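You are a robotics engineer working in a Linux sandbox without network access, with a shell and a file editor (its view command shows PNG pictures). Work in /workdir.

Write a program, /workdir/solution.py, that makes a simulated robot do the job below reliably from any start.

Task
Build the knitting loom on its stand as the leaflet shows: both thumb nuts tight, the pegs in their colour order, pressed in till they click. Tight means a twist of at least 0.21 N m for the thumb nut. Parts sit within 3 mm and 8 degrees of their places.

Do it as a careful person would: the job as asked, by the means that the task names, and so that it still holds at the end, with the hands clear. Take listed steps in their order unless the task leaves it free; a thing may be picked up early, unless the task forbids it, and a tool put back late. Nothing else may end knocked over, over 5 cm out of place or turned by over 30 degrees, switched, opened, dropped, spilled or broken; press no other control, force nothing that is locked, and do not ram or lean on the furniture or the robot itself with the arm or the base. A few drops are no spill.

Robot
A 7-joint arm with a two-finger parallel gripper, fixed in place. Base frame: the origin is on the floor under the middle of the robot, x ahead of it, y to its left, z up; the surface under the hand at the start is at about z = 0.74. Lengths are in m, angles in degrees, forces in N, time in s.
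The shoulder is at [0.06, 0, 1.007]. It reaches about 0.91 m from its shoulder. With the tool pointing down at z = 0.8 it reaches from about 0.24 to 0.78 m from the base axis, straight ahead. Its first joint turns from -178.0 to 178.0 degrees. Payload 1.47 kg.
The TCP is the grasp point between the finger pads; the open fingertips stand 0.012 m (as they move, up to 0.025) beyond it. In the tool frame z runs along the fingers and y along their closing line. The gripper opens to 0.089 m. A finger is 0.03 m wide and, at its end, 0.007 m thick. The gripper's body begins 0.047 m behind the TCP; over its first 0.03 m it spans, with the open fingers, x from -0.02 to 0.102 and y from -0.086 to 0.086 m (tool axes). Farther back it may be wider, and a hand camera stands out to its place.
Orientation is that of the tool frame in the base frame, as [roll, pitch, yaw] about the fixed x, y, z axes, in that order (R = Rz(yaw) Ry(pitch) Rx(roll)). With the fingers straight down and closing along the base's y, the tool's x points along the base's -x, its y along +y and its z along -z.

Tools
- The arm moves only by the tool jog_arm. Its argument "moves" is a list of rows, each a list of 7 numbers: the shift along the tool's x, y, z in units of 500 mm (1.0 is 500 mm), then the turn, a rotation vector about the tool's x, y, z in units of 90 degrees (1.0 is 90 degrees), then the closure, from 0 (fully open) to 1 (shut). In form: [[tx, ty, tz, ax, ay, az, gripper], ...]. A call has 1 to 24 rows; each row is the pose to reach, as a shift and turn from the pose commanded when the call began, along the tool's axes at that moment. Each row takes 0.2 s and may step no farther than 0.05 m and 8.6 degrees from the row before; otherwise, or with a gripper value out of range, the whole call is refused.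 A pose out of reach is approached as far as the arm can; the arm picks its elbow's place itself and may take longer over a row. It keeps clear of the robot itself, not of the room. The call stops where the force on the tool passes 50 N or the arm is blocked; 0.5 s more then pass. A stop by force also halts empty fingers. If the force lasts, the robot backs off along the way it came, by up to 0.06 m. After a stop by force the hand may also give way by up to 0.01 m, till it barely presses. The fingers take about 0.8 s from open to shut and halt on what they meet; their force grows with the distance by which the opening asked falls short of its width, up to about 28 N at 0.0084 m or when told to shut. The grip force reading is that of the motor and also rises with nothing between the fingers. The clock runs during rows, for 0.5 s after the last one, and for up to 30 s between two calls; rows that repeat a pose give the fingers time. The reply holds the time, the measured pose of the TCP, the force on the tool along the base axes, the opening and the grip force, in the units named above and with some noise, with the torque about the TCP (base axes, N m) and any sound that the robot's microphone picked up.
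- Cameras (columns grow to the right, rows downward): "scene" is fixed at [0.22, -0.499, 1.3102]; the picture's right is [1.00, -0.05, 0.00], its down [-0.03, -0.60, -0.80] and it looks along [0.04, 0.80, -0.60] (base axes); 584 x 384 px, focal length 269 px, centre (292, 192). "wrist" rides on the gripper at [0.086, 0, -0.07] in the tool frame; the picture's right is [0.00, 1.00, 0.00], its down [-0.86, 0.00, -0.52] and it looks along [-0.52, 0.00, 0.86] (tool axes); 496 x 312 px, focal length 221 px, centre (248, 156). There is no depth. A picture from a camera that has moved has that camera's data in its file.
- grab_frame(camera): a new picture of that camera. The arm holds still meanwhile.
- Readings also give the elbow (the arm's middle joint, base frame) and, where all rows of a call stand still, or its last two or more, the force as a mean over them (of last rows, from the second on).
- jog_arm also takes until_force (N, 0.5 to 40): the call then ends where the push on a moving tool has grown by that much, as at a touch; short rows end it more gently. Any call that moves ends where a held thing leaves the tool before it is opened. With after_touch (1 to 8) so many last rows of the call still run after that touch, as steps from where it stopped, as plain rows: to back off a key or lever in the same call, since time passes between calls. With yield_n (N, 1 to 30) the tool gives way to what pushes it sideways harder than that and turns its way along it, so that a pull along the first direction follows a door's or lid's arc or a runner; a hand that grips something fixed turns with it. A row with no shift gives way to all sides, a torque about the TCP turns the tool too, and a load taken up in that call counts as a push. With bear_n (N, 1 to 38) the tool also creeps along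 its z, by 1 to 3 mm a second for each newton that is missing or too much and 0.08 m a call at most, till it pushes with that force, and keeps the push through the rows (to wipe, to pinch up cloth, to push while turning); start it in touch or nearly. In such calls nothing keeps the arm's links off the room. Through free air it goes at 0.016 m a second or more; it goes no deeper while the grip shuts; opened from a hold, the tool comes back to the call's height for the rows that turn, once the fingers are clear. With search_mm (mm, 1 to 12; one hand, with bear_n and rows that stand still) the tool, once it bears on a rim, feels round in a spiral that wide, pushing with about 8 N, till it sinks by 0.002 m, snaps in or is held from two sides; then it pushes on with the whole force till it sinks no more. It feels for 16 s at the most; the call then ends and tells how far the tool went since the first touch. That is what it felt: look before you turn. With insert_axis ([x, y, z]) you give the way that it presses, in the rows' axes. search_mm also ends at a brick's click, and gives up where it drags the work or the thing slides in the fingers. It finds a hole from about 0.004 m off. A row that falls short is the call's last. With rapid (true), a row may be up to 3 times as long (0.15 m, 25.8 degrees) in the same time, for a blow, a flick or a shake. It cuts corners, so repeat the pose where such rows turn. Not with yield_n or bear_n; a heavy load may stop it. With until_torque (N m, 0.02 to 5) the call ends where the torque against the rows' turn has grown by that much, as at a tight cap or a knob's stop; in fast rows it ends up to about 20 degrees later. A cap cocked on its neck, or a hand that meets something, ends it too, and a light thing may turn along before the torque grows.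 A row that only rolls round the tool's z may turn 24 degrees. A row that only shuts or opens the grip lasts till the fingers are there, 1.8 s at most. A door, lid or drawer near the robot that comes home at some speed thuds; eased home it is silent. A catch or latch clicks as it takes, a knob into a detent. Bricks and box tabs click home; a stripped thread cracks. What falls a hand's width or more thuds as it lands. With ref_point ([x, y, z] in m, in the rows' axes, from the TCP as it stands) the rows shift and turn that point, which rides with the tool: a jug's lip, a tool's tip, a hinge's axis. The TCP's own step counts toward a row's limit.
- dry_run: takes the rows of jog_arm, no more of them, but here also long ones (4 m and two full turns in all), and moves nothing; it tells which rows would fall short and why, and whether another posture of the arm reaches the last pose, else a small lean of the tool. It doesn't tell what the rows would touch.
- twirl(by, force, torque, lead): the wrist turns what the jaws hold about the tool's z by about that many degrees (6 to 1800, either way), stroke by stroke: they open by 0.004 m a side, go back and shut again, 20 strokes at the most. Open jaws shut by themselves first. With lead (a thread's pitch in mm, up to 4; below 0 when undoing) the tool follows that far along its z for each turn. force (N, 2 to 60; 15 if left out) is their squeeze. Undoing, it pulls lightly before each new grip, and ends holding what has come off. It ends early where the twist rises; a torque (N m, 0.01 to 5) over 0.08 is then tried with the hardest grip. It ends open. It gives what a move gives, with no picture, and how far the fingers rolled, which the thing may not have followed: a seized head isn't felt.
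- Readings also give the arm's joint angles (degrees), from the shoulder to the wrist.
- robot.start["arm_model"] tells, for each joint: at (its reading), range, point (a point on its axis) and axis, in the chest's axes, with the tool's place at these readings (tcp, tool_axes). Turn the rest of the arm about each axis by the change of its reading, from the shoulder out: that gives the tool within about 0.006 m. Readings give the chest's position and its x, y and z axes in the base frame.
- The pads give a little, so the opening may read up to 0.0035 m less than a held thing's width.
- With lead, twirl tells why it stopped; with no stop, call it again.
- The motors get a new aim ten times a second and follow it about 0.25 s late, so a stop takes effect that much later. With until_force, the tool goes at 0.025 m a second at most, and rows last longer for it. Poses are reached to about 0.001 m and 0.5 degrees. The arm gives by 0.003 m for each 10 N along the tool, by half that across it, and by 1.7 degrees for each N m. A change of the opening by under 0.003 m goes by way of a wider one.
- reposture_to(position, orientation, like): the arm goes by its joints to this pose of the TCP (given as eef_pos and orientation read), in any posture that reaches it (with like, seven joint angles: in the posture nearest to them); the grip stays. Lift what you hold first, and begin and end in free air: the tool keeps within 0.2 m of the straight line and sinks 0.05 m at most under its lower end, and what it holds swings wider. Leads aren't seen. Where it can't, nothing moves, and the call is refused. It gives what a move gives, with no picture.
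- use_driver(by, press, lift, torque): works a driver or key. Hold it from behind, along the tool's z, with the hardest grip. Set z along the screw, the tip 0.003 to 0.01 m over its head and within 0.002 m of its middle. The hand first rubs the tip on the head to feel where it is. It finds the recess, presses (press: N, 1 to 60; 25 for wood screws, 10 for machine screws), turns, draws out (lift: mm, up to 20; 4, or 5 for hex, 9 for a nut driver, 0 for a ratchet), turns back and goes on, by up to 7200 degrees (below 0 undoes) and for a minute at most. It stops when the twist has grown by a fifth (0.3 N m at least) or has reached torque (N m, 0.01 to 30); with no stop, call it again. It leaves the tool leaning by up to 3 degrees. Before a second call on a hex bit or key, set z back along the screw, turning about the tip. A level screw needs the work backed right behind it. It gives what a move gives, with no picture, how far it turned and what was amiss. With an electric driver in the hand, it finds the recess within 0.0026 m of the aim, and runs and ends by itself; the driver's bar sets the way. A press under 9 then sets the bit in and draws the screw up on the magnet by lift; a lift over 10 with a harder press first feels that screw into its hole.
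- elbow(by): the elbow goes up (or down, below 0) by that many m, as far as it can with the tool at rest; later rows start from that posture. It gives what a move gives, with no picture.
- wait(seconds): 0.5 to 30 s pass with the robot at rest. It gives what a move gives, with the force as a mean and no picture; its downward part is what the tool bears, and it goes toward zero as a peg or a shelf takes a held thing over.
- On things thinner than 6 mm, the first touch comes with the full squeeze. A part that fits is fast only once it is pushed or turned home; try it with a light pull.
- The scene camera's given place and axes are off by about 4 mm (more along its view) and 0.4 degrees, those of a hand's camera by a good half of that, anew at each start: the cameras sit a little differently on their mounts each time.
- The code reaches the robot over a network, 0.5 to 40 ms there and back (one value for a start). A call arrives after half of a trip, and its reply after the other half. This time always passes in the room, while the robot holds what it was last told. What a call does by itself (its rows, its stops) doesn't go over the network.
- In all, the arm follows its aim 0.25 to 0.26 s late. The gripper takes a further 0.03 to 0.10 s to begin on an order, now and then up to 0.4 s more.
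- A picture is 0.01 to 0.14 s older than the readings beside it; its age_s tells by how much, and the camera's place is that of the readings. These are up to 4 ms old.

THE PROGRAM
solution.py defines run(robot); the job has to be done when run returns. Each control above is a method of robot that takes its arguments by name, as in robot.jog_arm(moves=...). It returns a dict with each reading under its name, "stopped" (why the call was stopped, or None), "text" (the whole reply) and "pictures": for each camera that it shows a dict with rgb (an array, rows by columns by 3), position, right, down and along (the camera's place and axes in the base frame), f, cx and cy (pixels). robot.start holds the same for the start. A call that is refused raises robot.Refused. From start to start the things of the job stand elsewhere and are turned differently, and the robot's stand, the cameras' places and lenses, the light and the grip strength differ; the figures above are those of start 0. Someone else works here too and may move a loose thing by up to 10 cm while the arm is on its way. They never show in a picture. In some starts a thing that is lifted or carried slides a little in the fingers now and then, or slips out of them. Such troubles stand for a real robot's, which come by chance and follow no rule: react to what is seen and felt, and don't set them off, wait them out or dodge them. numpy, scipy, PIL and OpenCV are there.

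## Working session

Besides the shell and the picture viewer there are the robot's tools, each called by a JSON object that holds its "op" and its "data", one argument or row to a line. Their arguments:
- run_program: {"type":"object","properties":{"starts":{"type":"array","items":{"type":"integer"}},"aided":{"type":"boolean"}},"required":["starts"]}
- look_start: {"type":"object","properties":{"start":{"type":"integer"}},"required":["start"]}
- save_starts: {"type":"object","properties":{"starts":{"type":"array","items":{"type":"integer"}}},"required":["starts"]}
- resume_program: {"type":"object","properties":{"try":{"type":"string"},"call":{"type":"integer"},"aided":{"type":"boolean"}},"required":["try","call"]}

Start 0 reads:
time_s: 0.0
eef_pos: [0.3398, 0.4102, 1.0248]
orientation: [-180.0, 0.0, -180.0]
ft_force: [0.3, -0.5, 1.0]
moment: [0.02, 0.0, 0.01]
gripper_width: 0.0888
grip_force: 0.0
joint angles: [55.4, 3.5, 0.3, 103.3, 0.0, 73.2, -124.3]
elbow: [0.1023, 0.059, 1.2983]
chest position: [-0.0001, -0.0001, 1.0072]
chest axes: [[1.0, 0.0, 0.0], [0.0, 1.0, 0.0], [0.0, 0.0, 1.0]]
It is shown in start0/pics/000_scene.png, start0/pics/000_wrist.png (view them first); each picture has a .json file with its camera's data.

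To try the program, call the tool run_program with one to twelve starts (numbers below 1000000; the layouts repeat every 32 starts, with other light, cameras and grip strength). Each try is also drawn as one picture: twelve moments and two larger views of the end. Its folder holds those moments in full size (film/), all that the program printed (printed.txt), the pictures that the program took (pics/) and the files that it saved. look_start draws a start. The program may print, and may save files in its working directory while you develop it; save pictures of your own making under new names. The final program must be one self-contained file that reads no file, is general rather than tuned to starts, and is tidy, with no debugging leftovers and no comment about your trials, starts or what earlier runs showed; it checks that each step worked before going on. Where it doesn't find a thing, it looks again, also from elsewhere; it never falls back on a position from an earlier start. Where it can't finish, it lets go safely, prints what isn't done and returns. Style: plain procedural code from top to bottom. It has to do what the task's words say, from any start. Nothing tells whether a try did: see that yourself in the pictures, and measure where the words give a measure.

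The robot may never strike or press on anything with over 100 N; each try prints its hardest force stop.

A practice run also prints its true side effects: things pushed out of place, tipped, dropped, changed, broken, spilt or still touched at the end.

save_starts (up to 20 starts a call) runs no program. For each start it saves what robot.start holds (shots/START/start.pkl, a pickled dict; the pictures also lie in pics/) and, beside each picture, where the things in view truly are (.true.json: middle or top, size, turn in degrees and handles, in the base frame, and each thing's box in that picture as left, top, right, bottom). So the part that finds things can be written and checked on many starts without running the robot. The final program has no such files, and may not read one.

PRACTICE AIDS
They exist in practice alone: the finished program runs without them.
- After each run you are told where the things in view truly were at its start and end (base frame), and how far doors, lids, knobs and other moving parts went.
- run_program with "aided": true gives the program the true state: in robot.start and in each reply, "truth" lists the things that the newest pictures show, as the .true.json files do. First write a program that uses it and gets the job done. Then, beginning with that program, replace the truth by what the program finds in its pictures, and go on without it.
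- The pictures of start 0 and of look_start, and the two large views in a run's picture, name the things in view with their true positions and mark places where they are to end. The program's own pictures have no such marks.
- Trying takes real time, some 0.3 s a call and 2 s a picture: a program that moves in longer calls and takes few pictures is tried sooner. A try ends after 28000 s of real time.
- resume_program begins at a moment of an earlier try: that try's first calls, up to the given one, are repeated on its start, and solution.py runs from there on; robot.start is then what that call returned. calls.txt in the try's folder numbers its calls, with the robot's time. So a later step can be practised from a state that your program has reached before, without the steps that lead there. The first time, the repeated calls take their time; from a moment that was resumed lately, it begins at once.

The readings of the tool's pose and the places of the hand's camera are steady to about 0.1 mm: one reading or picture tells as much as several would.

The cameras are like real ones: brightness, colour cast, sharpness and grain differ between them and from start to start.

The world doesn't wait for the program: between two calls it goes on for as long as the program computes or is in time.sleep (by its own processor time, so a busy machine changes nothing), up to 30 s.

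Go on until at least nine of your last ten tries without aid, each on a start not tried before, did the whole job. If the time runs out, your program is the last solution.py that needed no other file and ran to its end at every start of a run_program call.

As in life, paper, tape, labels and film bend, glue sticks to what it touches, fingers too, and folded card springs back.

```bash
cd /workdir; ls -laR . | head -50; cat start0/pics/*.json; nproc; free -g
```

```text
.:
total 16
drwxr-xr-x  4 agent agent 4096 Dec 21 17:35 .
drwxr-xr-x 22 root  root  4096 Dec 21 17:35 ..
drwxr-xr-x  2 agent agent 4096 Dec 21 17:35 pics
drwxr-xr-x  3 agent agent 4096 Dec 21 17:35 start0

./pics:
total 8
drwxr-xr-x 2 agent agent 4096 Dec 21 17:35 .
drwxr-xr-x 4 agent agent 4096 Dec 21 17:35 ..

./start0:
total 12
drwxr-xr-x 3 agent agent 4096 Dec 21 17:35 .
drwxr-xr-x 4 agent agent 4096 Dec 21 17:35 ..
drwxr-xr-x 2 agent agent 4096 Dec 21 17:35 pics

./start0/pics:
total 560
drwxr-xr-x 2 agent agent   4096 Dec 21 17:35 .
drwxr-xr-x 3 agent agent   4096 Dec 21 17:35 ..
-rw-r--r-- 1 agent agent    194 Jan  1  1970 000_scene.json
-rw-r--r-- 1 agent agent 326868 Jan  1  1970 000_scene.png
-rw-r--r-- 1 agent agent    195 Jan  1  1970 000_wrist.json
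-rw-r--r-- 1 agent agent 225463 Jan  1  1970 000_wrist.png
{"position": [0.22, -0.499, 1.3102], "right": [0.9987, -0.0501, 0.0], "down": [-0.0302, -0.6024, -0.7976], "along": [0.04, 0.7966, -0.6032], "f": 268.6, "cx": 292.0, "cy": 192.0, "age_s": 0.033}{"position": [0.2555, 0.409, 1.0948], "right": [-0.0015, 1.0, -0.0008], "down": [0.8556, 0.0018, 0.5177], "along": [0.5177, 0.0001, -0.8556], "f": 221.2, "cx": 248.0, "cy": 156.0, "age_s": 0.022}2
               total        used        free      shared  buff/cache   available
Mem:               3           0           3           0           0           3
Swap:              0           0           0
```

View /workdir/start0/pics/000_scene.png

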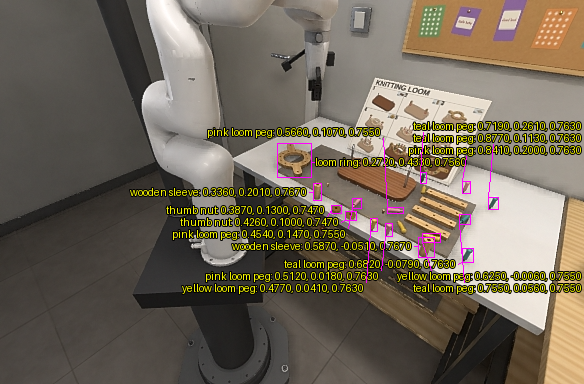

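View /workdir/start0/pics/000_wrist.png

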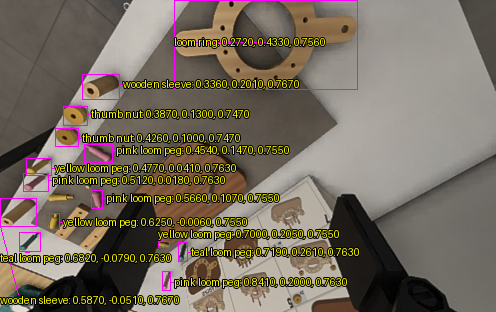

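{"op": "save_starts", "data": {
  "starts": [0,1,2,3,4,5,6,7,8,9,10,11,12,13,14,15]
}}

```text
shots/0: start.pkl, pics/000_scene.true.json, pics/000_wrist.true.json
shots/1: start.pkl, pics/000_scene.true.json, pics/000_wrist.true.json
shots/2: start.pkl, pics/000_scene.true.json, pics/000_wrist.true.json
shots/3: start.pkl, pics/000_scene.true.json, pics/000_wrist.true.json
shots/4: start.pkl, pics/000_scene.true.json, pics/000_wrist.true.json
shots/5: start.pkl, pics/000_scene.true.json, pics/000_wrist.true.json
shots/6: start.pkl, pics/000_scene.true.json, pics/000_wrist.true.json
shots/7: start.pkl, pics/000_scene.true.json, pics/000_wrist.true.json
shots/8: start.pkl, pics/000_scene.true.json, pics/000_wrist.true.json
shots/9: start.pkl, pics/000_scene.true.json, pics/000_wrist.true.json
shots/10: start.pkl, pics/000_scene.true.json, pics/000_wrist.true.json
shots/11: start.pkl, pics/000_scene.true.json, pics/000_wrist.true.json
shots/12: start.pkl, pics/000_scene.true.json, pics/000_wrist.true.json
shots/13: start.pkl, pics/000_scene.true.json, pics/000_wrist.true.json
shots/14: start.pkl, pics/000_scene.true.json, pics/000_wrist.true.json
shots/15: start.pkl, pics/000_scene.true.json, pics/000_wrist.true.json
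```

{"op": "look_start", "data": {
  "start": 1
}}

```text
time_s: 0.0
eef_pos: [0.3375, 0.1457, 1.0852]
orientation: [180.0, 0.0, -180.0]
ft_force: [-0.1, 1.3, -0.4]
moment: [0.01, 0.01, 0.01]
gripper_width: 0.0886
grip_force: 0.1
joint angles: [63.4, -36.4, -24.8, 126.2, -14.4, 87.6, -136.4]
elbow: [0.0181, -0.1345, 1.2731]
chest position: [0.0001, -0.0001, 1.0071]
chest axes: [[1.0, 0.0, 0.0], [0.0, 1.0, 0.0], [0.0, 0.0, 1.0]]
pictures: runs/002_start1/pics/000_scene.png, runs/002_start1/pics/000_wrist.png
```

```bash
cd /workdir; ls -R shots/0 runs; cat shots/0/pics/000_scene.true.json; echo; cat shots/0/pics/000_wrist.true.json; python3 -c "
import pickle
d=pickle.load(open('shots/0/start.pkl','rb'))
for k,v in d.items():
    if k!='pictures': print(k,':',v)
for k,v in d['pictures'].items(): print(k,{a:b for a,b in v.items() if a!='rgb'})
"; python3 -c "import cv2,scipy,numpy,sys;print(cv2.__version__,scipy.__version__,numpy.__version__,sys.version)"; pip list 2>/dev/null
```

```text
runs:
002_start1

runs/002_start1:
pics

runs/002_start1/pics:
000_scene.json
000_scene.png
000_wrist.json
000_wrist.png

shots/0:
pics
start.pkl

shots/0/pics:
000_scene.json
000_scene.png
000_scene.true.json
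000_wrist.json
000_wrist.png
000_wrist.true.json
{"time_s": 0.0, "things": [{"name": "loom ring", "centre": [0.272, 0.433, 0.756], "size": [0.239, 0.139, 0.014], "yaw": -85.0, "tilt": 0, "foot_top_z": [0.749, 0.763], "box": [277, 143, 311, 177]}, {"name": "wooden sleeve", "centre": [0.336, 0.201, 0.767], "size": [0.02, 0.02, 0.055], "yaw": 173.0, "tilt": 0, "foot_top_z": [0.74, 0.795], "box": [313, 183, 321, 200]}, {"name": "wooden sleeve", "centre": [0.587, -0.051, 0.767], "size": [0.02, 0.02, 0.055], "yaw": 71.0, "tilt": 0, "foot_top_z": [0.74, 0.795], "box": [418, 237, 434, 257]}, {"name": "thumb nut", "centre": [0.387, 0.13, 0.747], "size": [0.028, 0.028, 0.014], "yaw": -67.0, "tilt": 0, "foot_top_z": [0.74, 0.754], "box": [331, 205, 341, 213]}, {"name": "thumb nut", "centre": [0.426, 0.1, 0.747], "size": [0.028, 0.028, 0.014], "yaw": -153.0, "tilt": 0, "foot_top_z": [0.74, 0.754], "box": [345, 211, 356, 220]}, {"name": "pink loom peg", "centre": [0.841, 0.2, 0.763], "size": [0.014, 0.014, 0.047], "yaw": -122.0, "tilt": 0, "foot_top_z": [0.74, 0.787], "box": [462, 181, 470, 193]}, {"name": "teal loom peg", "centre": [0.682, -0.079, 0.763], "size": [0.014, 0.014, 0.047], "yaw": 102.0, "tilt": 0, "foot_top_z": [0.74, 0.787], "box": [462, 248, 473, 262]}, {"name": "yellow loom peg", "centre": [0.625, -0.006, 0.755], "size": [0.014, 0.014, 0.047], "yaw": 58.0, "tilt": 87, "foot_top_z": [0.747, 0.763], "box": [422, 233, 440, 242]}, {"name": "pink loom peg", "centre": [0.512, 0.018, 0.763], "size": [0.014, 0.014, 0.047], "yaw": 52.0, "tilt": 0, "foot_top_z": [0.74, 0.787], "box": [385, 223, 392, 236]}, {"name": "teal loom peg", "centre": [0.755, 0.056, 0.755], "size": [0.014, 0.014, 0.047], "yaw": 123.0, "tilt": 87, "foot_top_z": [0.747, 0.763], "box": [459, 214, 470, 224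]}, {"name": "yellow loom peg", "centre": [0.7, 0.205, 0.755], "size": [0.014, 0.014, 0.047], "yaw": -30.0, "tilt": 87, "foot_top_z": [0.747, 0.763]}, {"name": "pink loom peg", "centre": [0.454, 0.147, 0.755], "size": [0.014, 0.014, 0.047], "yaw": 139.0, "tilt": 87, "foot_top_z": [0.747, 0.763], "box": [352, 198, 361, 208]}, {"name": "teal loom peg", "centre": [0.877, 0.113, 0.763], "size": [0.014, 0.014, 0.047], "yaw": -17.0, "tilt": 0, "foot_top_z": [0.74, 0.787], "box": [488, 197, 498, 209]}, {"name": "yellow loom peg", "centre": [0.477, 0.041, 0.763], "size": [0.014, 0.014, 0.047], "yaw": 146.0, "tilt": 0, "foot_top_z": [0.74, 0.787], "box": [370, 218, 377, 231]}, {"name": "pink loom peg", "centre": [0.566, 0.107, 0.755], "size": [0.014, 0.014, 0.047], "yaw": -100.0, "tilt": 87, "foot_top_z": [0.747, 0.763], "box": [387, 207, 403, 213]}, {"name": "teal loom peg", "centre": [0.719, 0.261, 0.763], "size": [0.014, 0.014, 0.047], "yaw": -42.0, "tilt": 0, "foot_top_z": [0.74, 0.787], "box": [420, 172, 426, 183]}]}
{"time_s": 0.0, "things": [{"name": "loom ring", "centre": [0.272, 0.433, 0.756], "size": [0.239, 0.139, 0.014], "yaw": -85.0, "tilt": 0, "foot_top_z": [0.749, 0.763], "box": [174, 0, 357, 89]}, {"name": "wooden sleeve", "centre": [0.336, 0.201, 0.767], "size": [0.02, 0.02, 0.055], "yaw": 173.0, "tilt": 0, "foot_top_z": [0.74, 0.795], "box": [82, 74, 119, 99]}, {"name": "wooden sleeve", "centre": [0.587, -0.051, 0.767], "size": [0.02, 0.02, 0.055], "yaw": 71.0, "tilt": 0, "foot_top_z": [0.74, 0.795], "box": [0, 198, 36, 226]}, {"name": "thumb nut", "centre": [0.387, 0.13, 0.747], "size": [0.028, 0.028, 0.014], "yaw": -67.0, "tilt": 0, "foot_top_z": [0.74, 0.754], "box": [63, 106, 87, 125]}, {"name": "thumb nut", "centre": [0.426, 0.1, 0.747], "size": [0.028, 0.028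, 0.014], "yaw": -153.0, "tilt": 0, "foot_top_z": [0.74, 0.754], "box": [55, 128, 78, 146]}, {"name": "pink loom peg", "centre": [0.841, 0.2, 0.763], "size": [0.014, 0.014, 0.047], "yaw": -122.0, "tilt": 0, "foot_top_z": [0.74, 0.787], "box": [162, 271, 170, 290]}, {"name": "teal loom peg", "centre": [0.682, -0.079, 0.763], "size": [0.014, 0.014, 0.047], "yaw": 102.0, "tilt": 0, "foot_top_z": [0.74, 0.787], "box": [19, 232, 40, 251]}, {"name": "yellow loom peg", "centre": [0.625, -0.006, 0.755], "size": [0.014, 0.014, 0.047], "yaw": 58.0, "tilt": 87, "foot_top_z": [0.747, 0.763], "box": [49, 213, 59, 229]}, {"name": "pink loom peg", "centre": [0.512, 0.018, 0.763], "size": [0.014, 0.014, 0.047], "yaw": 52.0, "tilt": 0, "foot_top_z": [0.74, 0.787], "box": [23, 173, 48, 191]}, {"name": "teal loom peg", "centre": [0.755, 0.056, 0.755], "size": [0.014, 0.014, 0.047], "yaw": 123.0, "tilt": 87, "foot_top_z": [0.747, 0.763]}, {"name": "yellow loom peg", "centre": [0.7, 0.205, 0.755], "size": [0.014, 0.014, 0.047], "yaw": -30.0, "tilt": 87, "foot_top_z": [0.747, 0.763], "box": [158, 241, 169, 247]}, {"name": "pink loom peg", "centre": [0.454, 0.147, 0.755], "size": [0.014, 0.014, 0.047], "yaw": 139.0, "tilt": 87, "foot_top_z": [0.747, 0.763], "box": [84, 144, 112, 162]}, {"name": "teal loom peg", "centre": [0.877, 0.113, 0.763], "size": [0.014, 0.014, 0.047], "yaw": -17.0, "tilt": 0, "foot_top_z": [0.74, 0.787]}, {"name": "yellow loom peg", "centre": [0.477, 0.041, 0.763], "size": [0.014, 0.014, 0.047], "yaw": 146.0, "tilt": 0, "foot_top_z": [0.74, 0.787], "box": [26, 158, 51, 175]}, {"name": "pink loom peg", "centre": [0.566, 0.107, 0.755], "size": [0.014, 0.014, 0.047], "yaw": -100.0, "tilt": 87, "foot_top_z": [0.747, 0.763], "box": [91, 190, 102, 208]}, {"name": "teal loom peg",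 "centre": [0.719, 0.261, 0.763], "size": [0.014, 0.014, 0.047], "yaw": -42.0, "tilt": 0, "foot_top_z": [0.74, 0.787], "box": [178, 242, 187, 261]}]}stopped : None
text : time_s: 0.0
eef_pos: [0.3398, 0.4102, 1.0248]
orientation: [-180.0, 0.0, -180.0]
ft_force: [0.3, -0.5, 1.0]
moment: [0.02, 0.0, 0.01]
gripper_width: 0.0888
grip_force: 0.0
joint angles: [55.4, 3.5, 0.3, 103.3, 0.0, 73.2, -124.3]
elbow: [0.1023, 0.059, 1.2983]
chest position: [-0.0001, -0.0001, 1.0072]
chest axes: [[1.0, 0.0, 0.0], [0.0, 1.0, 0.0], [0.0, 0.0, 1.0]]
time_s : 0.0
eef_pos : [0.3398, 0.4102, 1.0248]
orientation : [-180.0, 0.0, -180.0]
ft_force : [0.3, -0.5, 1.0]
moment : [0.02, 0.0, 0.01]
gripper_width : 0.0888
grip_force : 0.0
joint angles : [55.4, 3.5, 0.3, 103.3, 0.0, 73.2, -124.3]
elbow : [0.1023, 0.059, 1.2983]
chest position : [-0.0001, -0.0001, 1.0072]
chest axes : [[1.0, 0.0, 0.0], [0.0, 1.0, 0.0], [0.0, 0.0, 1.0]]
arm_model : {'at': [55.42, 3.48, 0.28, 103.31, -0.02, 73.2, -124.29], 'range': [[-175.0, 175.0], [-116.0, 118.0], [-175.0, 175.0], [-3.0, 181.0], [-175.0, 175.0], [-95.0, 178.0], [-175.0, 175.0]], 'point': [[0.06, 0.0, 0.0], [0.06, 0.0, 0.0], [0.0701, 0.0147, 0.2925], [0.0996, 0.0579, 0.2893], [0.297, 0.3473, 0.2645], [0.297, 0.3473, 0.2645], [0.3398, 0.4101, 0.1675]], 'axis': [[0.0, 0.0, 1.0], [-0.8234, 0.5675, 0.0], [0.0345, 0.05, 0.9982], [-0.8261, 0.5635, 0.0003], [0.5394, 0.7909, -0.2889], [-0.8262, 0.5634, -0.0001], [0.0001, 0.0, -1.0]], 'slides': [False, False, False, False, False, False, False], 'tcp': [0.3399, 0.4101, 0.0177], 'tool_axes': [[-1.0, 0.0, -0.0001], [0.0, 1.0, 0.0], [0.0001, 0.0, -1.0]]}
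scene {'position': array([ 0.22  , -0.499 ,  1.3102]), 'right': array([ 0.9987, -0.0501,  0.    ]), 'down': array([-0.0302, -0.6024, -0.7976]), 'along': array([ 0.04  ,  0.7966, -0.6032]), 'f': 268.6, 'cx': 292.0, 'cy': 192.0, 'age_s': 0.033}
wrist {'position': array([0.2555, 0.409 , 1.0948]), 'right': array([-1.5e-03,  1.0e+00, -8.0e-04]), 'down': array([0.8556, 0.0018, 0.5177]), 'along': array([ 5.177e-01,  1.000e-04, -8.556e-01]), 'f': 221.2, 'cx': 248.0, 'cy': 156.0, 'age_s': 0.022}
4.12.0 1.16.1 2.3.5 3.13.15 (main, Aug  5 2026, 12:25:43) [GCC 15.3.0]
```

View /workdir/runs/002_start1/pics/000_scene.png

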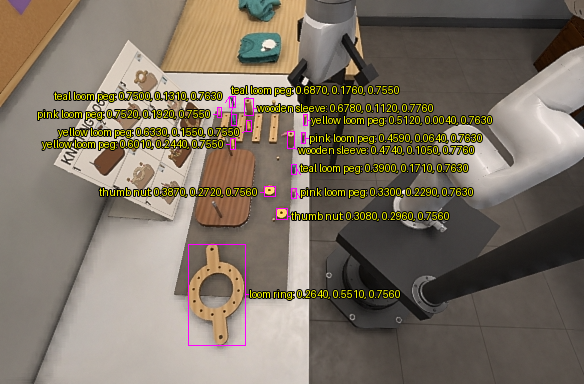

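View /workdir/runs/002_start1/pics/000_wrist.png

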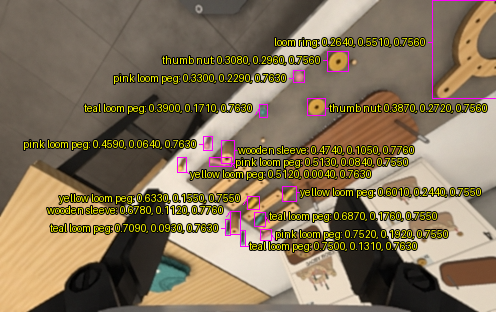

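```bash
cd /workdir; mkdir -p v; python3 -c "
import cv2,numpy as np
im=cv2.imread('shots/0/pics/000_scene.png')
cv2.imwrite('v/a.png',cv2.resize(im[60:320,220:570],None,fx=4,fy=4,interpolation=cv2.INTER_CUBIC))
ims=[cv2.imread(f'shots/{i}/pics/000_scene.png') for i in range(16)]
print([i.shape for i in ims])
cv2.imwrite('v/b.png',np.vstack([np.hstack(ims[r*3:r*3+3]) for r in range(3)]))
ims=[cv2.imread(f'shots/{i}/pics/000_wrist.png') for i in range(16)]
cv2.imwrite('v/c.png',np.vstack([np.hstack(ims[r*4:r*4+4]) for r in range(4)]))
"
```

```text
[(384, 584, 3), (384, 584, 3), (384, 584, 3), (384, 584, 3), (384, 584, 3), (384, 584, 3), (384, 584, 3), (384, 584, 3), (384, 584, 3), (384, 584, 3), (384, 584, 3), (384, 584, 3), (384, 584, 3), (384, 584, 3), (384, 584, 3), (384, 584, 3)]
```

View /workdir/v/a.png

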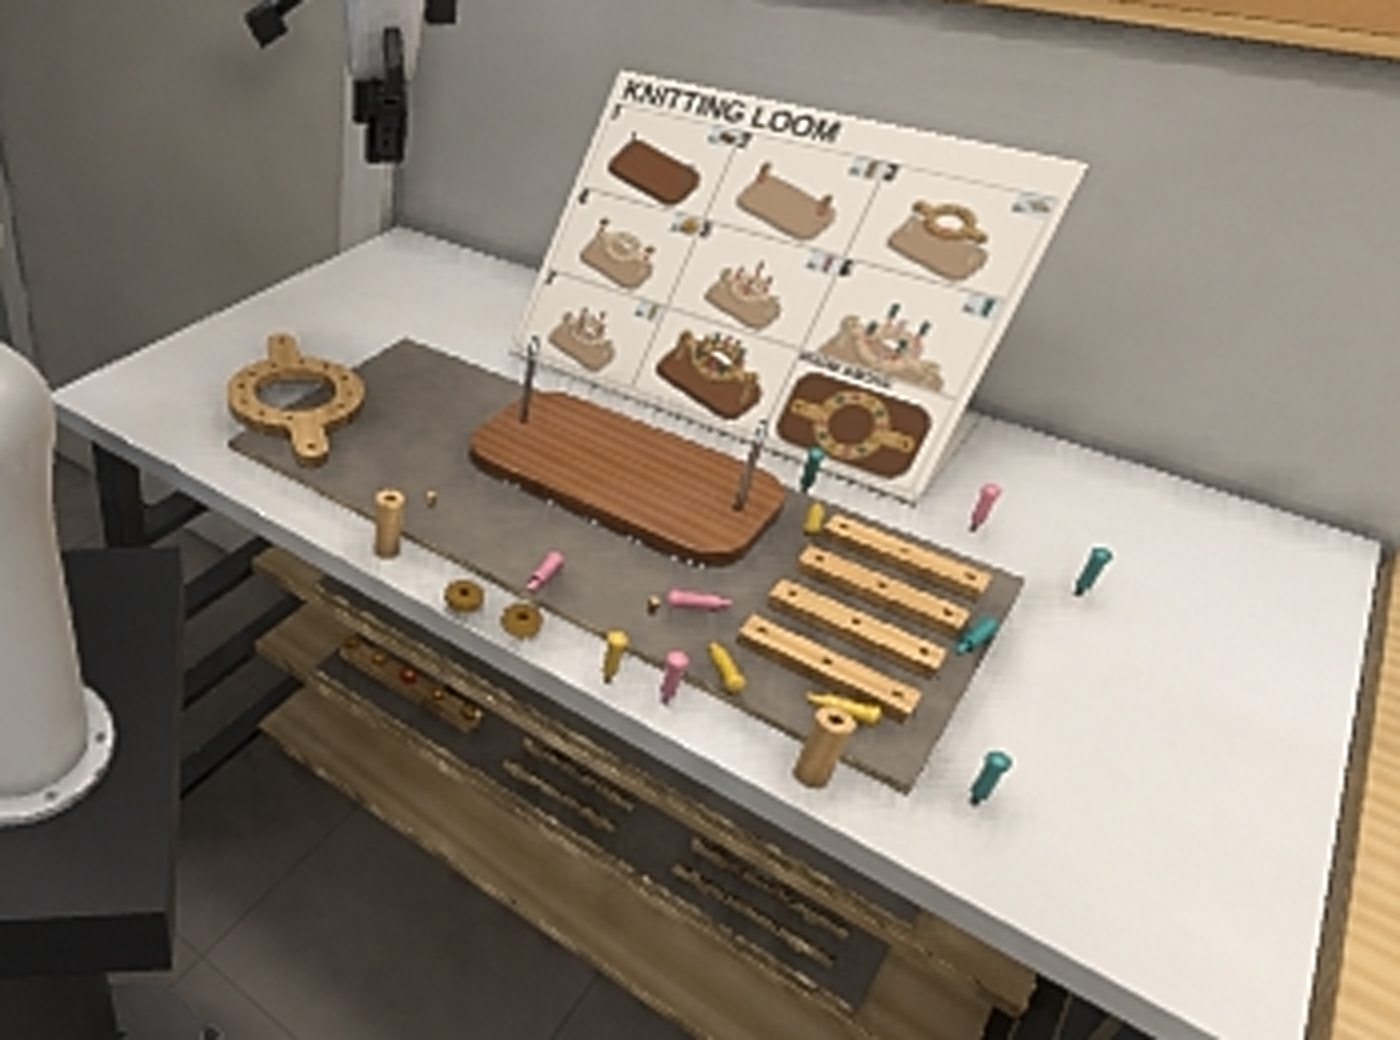

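View /workdir/v/b.png

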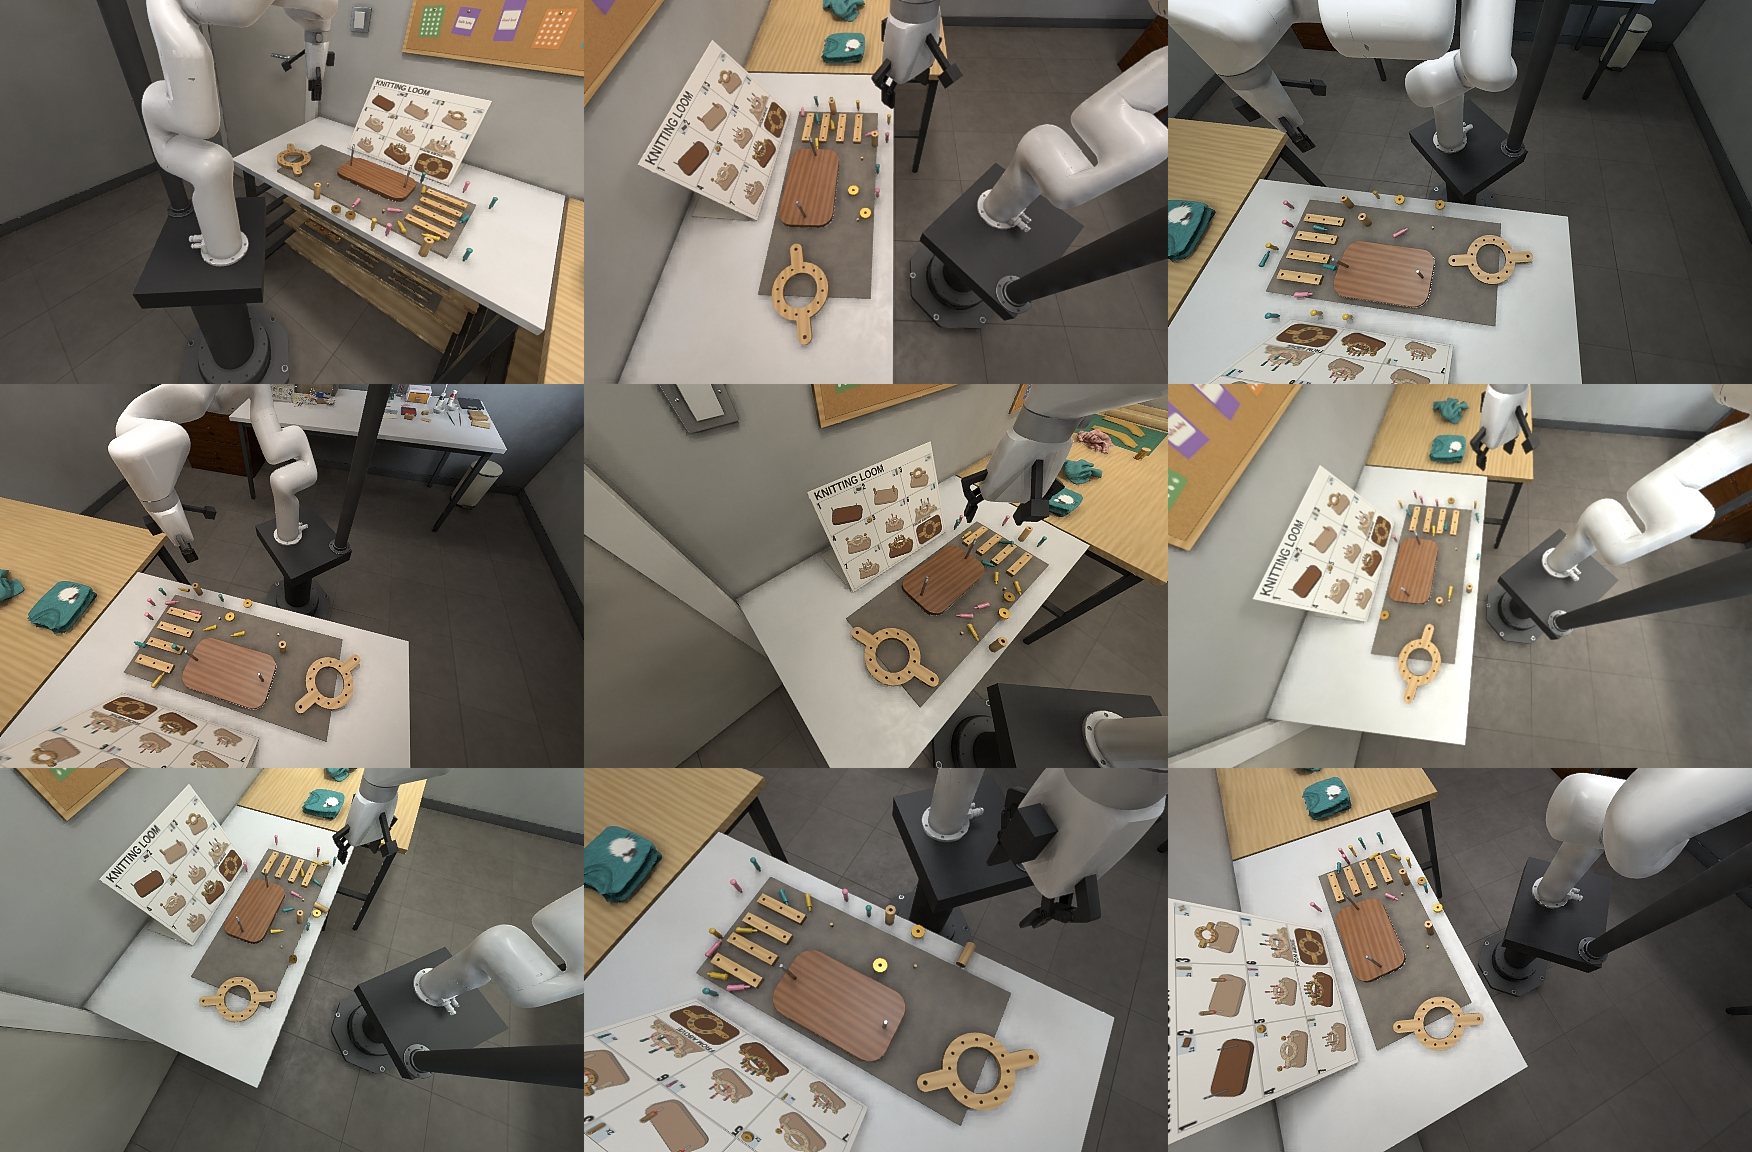

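View /workdir/v/c.png

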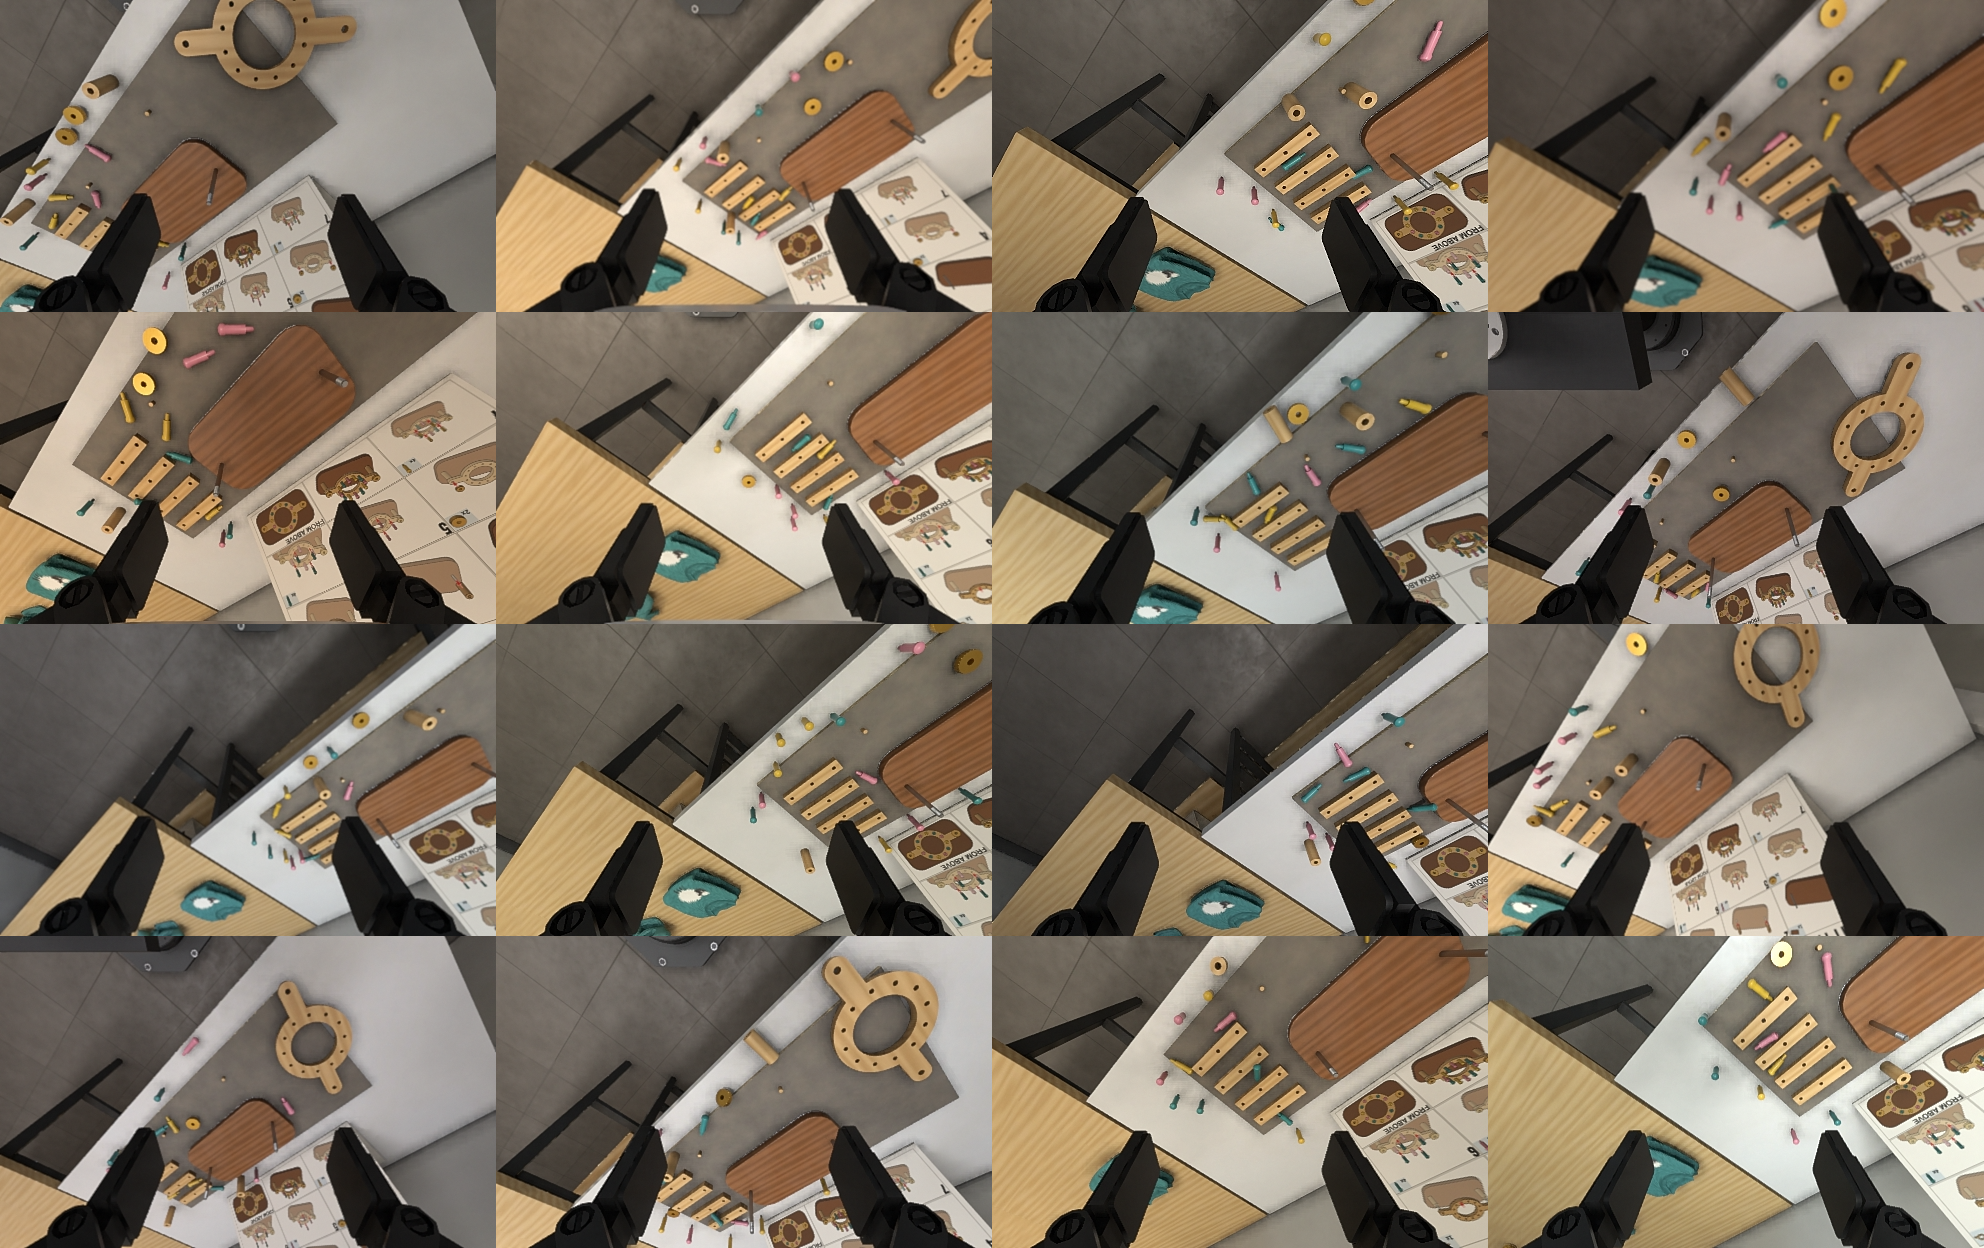

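{"op": "save_starts", "data": {
  "starts": [16,17,18,19,20,21,22,23,24,25,26,27,28,29,30,31]
}}

```text
shots/16: start.pkl, pics/000_scene.true.json, pics/000_wrist.true.json
shots/17: start.pkl, pics/000_scene.true.json, pics/000_wrist.true.json
shots/18: start.pkl, pics/000_scene.true.json, pics/000_wrist.true.json
shots/19: start.pkl, pics/000_scene.true.json, pics/000_wrist.true.json
shots/20: start.pkl, pics/000_scene.true.json, pics/000_wrist.true.json
shots/21: start.pkl, pics/000_scene.true.json, pics/000_wrist.true.json
shots/22: start.pkl, pics/000_scene.true.json, pics/000_wrist.true.json
shots/23: start.pkl, pics/000_scene.true.json, pics/000_wrist.true.json
shots/24: start.pkl, pics/000_scene.true.json, pics/000_wrist.true.json
shots/25: start.pkl, pics/000_scene.true.json, pics/000_wrist.true.json
shots/26: start.pkl, pics/000_scene.true.json, pics/000_wrist.true.json
shots/27: start.pkl, pics/000_scene.true.json, pics/000_wrist.true.json
shots/28: start.pkl, pics/000_scene.true.json, pics/000_wrist.true.json
shots/29: start.pkl, pics/000_scene.true.json, pics/000_wrist.true.json
shots/30: start.pkl, pics/000_scene.true.json, pics/000_wrist.true.json
shots/31: start.pkl, pics/000_scene.true.json, pics/000_wrist.true.json
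```

```bash
cd /workdir; cat > tab.py <<'E'
import json,pickle,numpy as np,sys
def truth(i):
    out={}
    for c in ('scene','wrist'):
        for t in json.load(open(f'shots/{i}/pics/000_{c}.true.json'))['things']:
            out[(t['name'],tuple(t['centre']))]=t
    return list(out.values())
if __name__=='__main__':
  for i in map(int,sys.argv[1:]):
    d=pickle.load(open(f'shots/{i}/start.pkl','rb'))
    print(i,d['eef_pos'],d['chest position'],d['arm_model']['point'][0],d['pictures']['scene']['position'],d['pictures']['scene']['f'],d['pictures']['wrist']['f'])
    for t in sorted(truth(i),key=lambda t:t['name']):
        print('   ',t['name'],t['centre'],t['size'],t['yaw'],t['tilt'],t['foot_top_z'],{k:v for k,v in t.items() if k not in('name','centre','size','yaw','tilt','foot_top_z','box')})
E
python3 tab.py 1 2 3 6 7
```

```text
1 [0.3375, 0.1457, 1.0852] [0.0001, -0.0001, 1.0071] [0.06, 0.0, 0.0] [0.0504 0.4996 1.4699] 280.3 221.2
    loom ring [0.264, 0.551, 0.756] [0.239, 0.139, 0.014] 150.0 0 [0.749, 0.763] {}
    pink loom peg [0.752, 0.192, 0.755] [0.014, 0.014, 0.047] 70.0 87 [0.745, 0.765] {}
    pink loom peg [0.33, 0.229, 0.763] [0.014, 0.014, 0.047] -87.0 0 [0.74, 0.787] {}
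    pink loom peg [0.513, 0.084, 0.755] [0.014, 0.014, 0.047] -21.0 87 [0.747, 0.763] {}
    pink loom peg [0.459, 0.064, 0.763] [0.014, 0.014, 0.047] 57.0 0 [0.74, 0.787] {}
    teal loom peg [0.39, 0.171, 0.763] [0.014, 0.014, 0.047] 178.0 0 [0.74, 0.787] {}
    teal loom peg [0.75, 0.131, 0.763] [0.014, 0.014, 0.047] 161.0 0 [0.74, 0.787] {}
    teal loom peg [0.709, 0.093, 0.763] [0.014, 0.014, 0.047] -120.0 0 [0.74, 0.787] {}
    teal loom peg [0.687, 0.176, 0.755] [0.014, 0.014, 0.047] 63.0 87 [0.747, 0.763] {}
    thumb nut [0.308, 0.296, 0.756] [0.028, 0.028, 0.014] 180.0 0 [0.749, 0.763] {}
    thumb nut [0.387, 0.272, 0.756] [0.028, 0.028, 0.014] 61.0 0 [0.749, 0.763] {}
    wooden sleeve [0.474, 0.105, 0.776] [0.02, 0.02, 0.055] -89.0 0 [0.749, 0.804] {}
    wooden sleeve [0.678, 0.112, 0.776] [0.02, 0.02, 0.055] -21.0 0 [0.749, 0.804] {}
    yellow loom peg [0.633, 0.155, 0.755] [0.014, 0.014, 0.047] -121.0 87 [0.747, 0.763] {}
    yellow loom peg [0.601, 0.244, 0.755] [0.014, 0.014, 0.047] 57.0 87 [0.747, 0.763] {}
    yellow loom peg [0.512, 0.004, 0.763] [0.014, 0.014, 0.047] -126.0 0 [0.74, 0.787] {}
2 [0.4607, -0.0443, 1.0106] [0.0, 0.0, 1.007] [0.06, 0.0, 0.0] [0.3996 0.4995 1.4507] 240.7 221.2
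    loom ring [0.231, 0.429, 0.756] [0.239, 0.139, 0.014] 146.0 0 [0.749, 0.763] {}
    pink loom peg [0.395, 0.207, 0.755] [0.014, 0.014, 0.047] 86.0 87 [0.747, 0.763] {}
    pink loom peg [0.626, -0.078, 0.763] [0.014, 0.014, 0.047] -99.0 0 [0.74, 0.787] {}
    pink loom peg [0.649, -0.017, 0.763] [0.014, 0.014, 0.047] 172.0 0 [0.74, 0.787] {}
    pink loom peg [0.687, 0.198, 0.755] [0.014, 0.014, 0.047] 56.0 87 [0.747, 0.763] {}
    teal loom peg [0.745, 0.034, 0.746] [0.014, 0.014, 0.047] 134.0 87 [0.736, 0.756] {}
    teal loom peg [0.606, 0.17, 0.755] [0.014, 0.014, 0.047] 39.0 87 [0.747, 0.763] {}
    teal loom peg [0.58, 0.05, 0.755] [0.014, 0.014, 0.047] 40.0 87 [0.747, 0.763] {}
    teal loom peg [0.763, 0.204, 0.763] [0.014, 0.014, 0.047] -114.0 0 [0.74, 0.787] {}
    thumb nut [0.34, 0.107, 0.747] [0.028, 0.028, 0.014] -9.0 0 [0.74, 0.754] {}
    thumb nut [0.247, 0.201, 0.747] [0.028, 0.028, 0.014] -23.0 0 [0.74, 0.754] {}
    wooden sleeve [0.458, 0.118, 0.776] [0.02, 0.02, 0.055] 100.0 0 [0.749, 0.804] {}
    wooden sleeve [0.475, 0.03, 0.776] [0.02, 0.02, 0.055] -122.0 0 [0.749, 0.804] {}
    yellow loom peg [0.391, 0.057, 0.763] [0.014, 0.014, 0.047] -136.0 0 [0.74, 0.787] {}
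    yellow loom peg [0.672, 0.266, 0.763] [0.014, 0.014, 0.047] -14.0 0 [0.74, 0.787] {}
    yellow loom peg [0.613, 0.322, 0.763] [0.014, 0.014, 0.047] -78.0 0 [0.74, 0.787] {}
3 [0.4463, 0.1222, 0.993] [-0.0001, 0.0001, 1.007] [0.06, 0.0, 0.0] [0.3997 0.6494 1.47  ] 224.5 221.2
    loom ring [0.246, 0.593, 0.756] [0.239, 0.139, 0.014] -173.0 0 [0.749, 0.763] {}
    pink loom peg [0.524, 0.182, 0.755] [0.014, 0.014, 0.047] -133.0 87 [0.747, 0.763] {}
    pink loom peg [0.647, 0.074, 0.763] [0.014, 0.014, 0.047] 98.0 0 [0.74, 0.787] {}
    pink loom peg [0.663, 0.127, 0.763] [0.014, 0.014, 0.047] 158.0 0 [0.74, 0.787] {}
    pink loom peg [0.587, 0.102, 0.754] [0.014, 0.014, 0.047] 68.0 90 [0.748, 0.761] {}
    teal loom peg [0.604, 0.049, 0.763] [0.014, 0.014, 0.047] 130.0 0 [0.74, 0.787] {}
    teal loom peg [0.605, 0.286, 0.774] [0.014, 0.014, 0.047] 0.0 0 [0.751, 0.798] {}
    teal loom peg [0.71, 0.205, 0.754] [0.014, 0.014, 0.047] -137.0 85 [0.745, 0.763] {}
    teal loom peg [0.426, 0.179, 0.763] [0.014, 0.014, 0.047] -156.0 0 [0.74, 0.787] {}
    thumb nut [0.352, 0.236, 0.747] [0.028, 0.028, 0.014] 27.0 0 [0.74, 0.754] {}
    thumb nut [0.425, 0.26, 0.756] [0.028, 0.028, 0.014] 22.0 0 [0.749, 0.763] {}
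    wooden sleeve [0.319, 0.443, 0.776] [0.02, 0.02, 0.055] -19.0 0 [0.749, 0.804] {}
    wooden sleeve [0.49, 0.103, 0.767] [0.02, 0.02, 0.055] -175.0 0 [0.74, 0.795] {}
    yellow loom peg [0.498, 0.264, 0.755] [0.014, 0.014, 0.047] -102.0 87 [0.747, 0.763] {}
    yellow loom peg [0.678, 0.343, 0.754] [0.014, 0.014, 0.047] 122.0 90 [0.748, 0.761] {}
    yellow loom peg [0.538, 0.061, 0.746] [0.014, 0.014, 0.047] -129.0 87 [0.735, 0.757] {}
6 [0.4417, 0.1381, 1.0055] [0.0001, -0.0001, 1.007] [0.06, 0.0, 0.0] [0.0505 0.4998 1.4507] 225.8 221.2
    loom ring [0.268, 0.586, 0.755] [0.239, 0.139, 0.014] -110.0 7 [0.735, 0.775] {}
    pink loom peg [0.72, 0.092, 0.763] [0.014, 0.014, 0.047] -149.0 0 [0.74, 0.787] {}
    pink loom peg [0.853, 0.224, 0.763] [0.014, 0.014, 0.047] -90.0 0 [0.74, 0.787] {}
    pink loom peg [0.563, 0.26, 0.755] [0.014, 0.014, 0.047] 126.0 87 [0.747, 0.763] {}
    teal loom peg [0.579, 0.16, 0.755] [0.014, 0.014, 0.047] 113.0 87 [0.747, 0.763] {}
    teal loom peg [0.512, 0.312, 0.755] [0.014, 0.014, 0.047] 172.0 87 [0.747, 0.763] {}
    teal loom peg [0.646, 0.055, 0.763] [0.014, 0.014, 0.047] -166.0 0 [0.74, 0.787] {}
    teal loom peg [0.412, 0.281, 0.763] [0.014, 0.014, 0.047] 164.0 0 [0.74, 0.787] {}
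    thumb nut [0.325, 0.377, 0.752] [0.028, 0.028, 0.014] 164.0 52 [0.732, 0.772] {}
    thumb nut [0.458, 0.223, 0.747] [0.028, 0.028, 0.014] 18.0 0 [0.74, 0.754] {}
    wooden sleeve [0.475, 0.196, 0.749] [0.02, 0.02, 0.055] -56.0 90 [0.736, 0.763] {}
    wooden sleeve [0.452, 0.295, 0.776] [0.02, 0.02, 0.055] 16.0 0 [0.749, 0.804] {}
    yellow loom peg [0.653, 0.194, 0.755] [0.014, 0.014, 0.047] -106.0 87 [0.747, 0.763] {}
    yellow loom peg [0.445, 0.386, 0.755] [0.014, 0.014, 0.047] 164.0 87 [0.747, 0.763] {}
    yellow loom peg [0.672, 0.117, 0.755] [0.014, 0.014, 0.047] 128.0 87 [0.747, 0.763] {}
    yellow loom peg [0.666, 0.087, 0.753] [0.014, 0.014, 0.047] 43.0 109 [0.737, 0.77] {}
7 [0.176, 0.3637, 1.0185] [0.0, 0.0, 1.007] [0.06, 0.0, 0.0] [0.3999 0.4996 1.3098] 272.6 221.2
    loom ring [0.23, 0.589, 0.756] [0.239, 0.139, 0.014] -5.0 0 [0.749, 0.763] {}
    pink loom peg [0.686, 0.189, 0.755] [0.014, 0.014, 0.047] 132.0 87 [0.747, 0.763] {}
    pink loom peg [0.373, 0.153, 0.763] [0.014, 0.014, 0.047] 14.0 0 [0.74, 0.787] {}
    pink loom peg [0.612, 0.052, 0.763] [0.014, 0.014, 0.047] -104.0 0 [0.74, 0.787] {}
    pink loom peg [0.646, 0.294, 0.755] [0.014, 0.014, 0.047] 79.0 87 [0.747, 0.763] {}
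    teal loom peg [0.513, 0.109, 0.755] [0.014, 0.014, 0.047] 8.0 87 [0.747, 0.763] {}
    teal loom peg [0.334, 0.208, 0.763] [0.014, 0.014, 0.047] -124.0 0 [0.74, 0.787] {}
    teal loom peg [0.697, 0.293, 0.763] [0.014, 0.014, 0.047] 152.0 0 [0.74, 0.787] {}
    teal loom peg [0.559, 0.005, 0.763] [0.014, 0.014, 0.047] -117.0 0 [0.74, 0.787] {}
    thumb nut [0.346, 0.337, 0.756] [0.028, 0.028, 0.014] -68.0 0 [0.749, 0.763] {}
    thumb nut [0.24, 0.282, 0.747] [0.028, 0.028, 0.014] 162.0 0 [0.74, 0.754] {}
    wooden sleeve [0.291, 0.233, 0.767] [0.02, 0.02, 0.055] 96.0 0 [0.74, 0.795] {}
    wooden sleeve [0.157, 0.365, 0.749] [0.02, 0.02, 0.055] 132.0 90 [0.736, 0.763] {}
    yellow loom peg [0.686, 0.255, 0.755] [0.014, 0.014, 0.047] -118.0 87 [0.747, 0.763] {}
    yellow loom peg [0.672, 0.163, 0.763] [0.014, 0.014, 0.047] -165.0 0 [0.74, 0.787] {}
    yellow loom peg [0.61, 0.168, 0.755] [0.014, 0.014, 0.047] 72.0 87 [0.747, 0.763] {}
```

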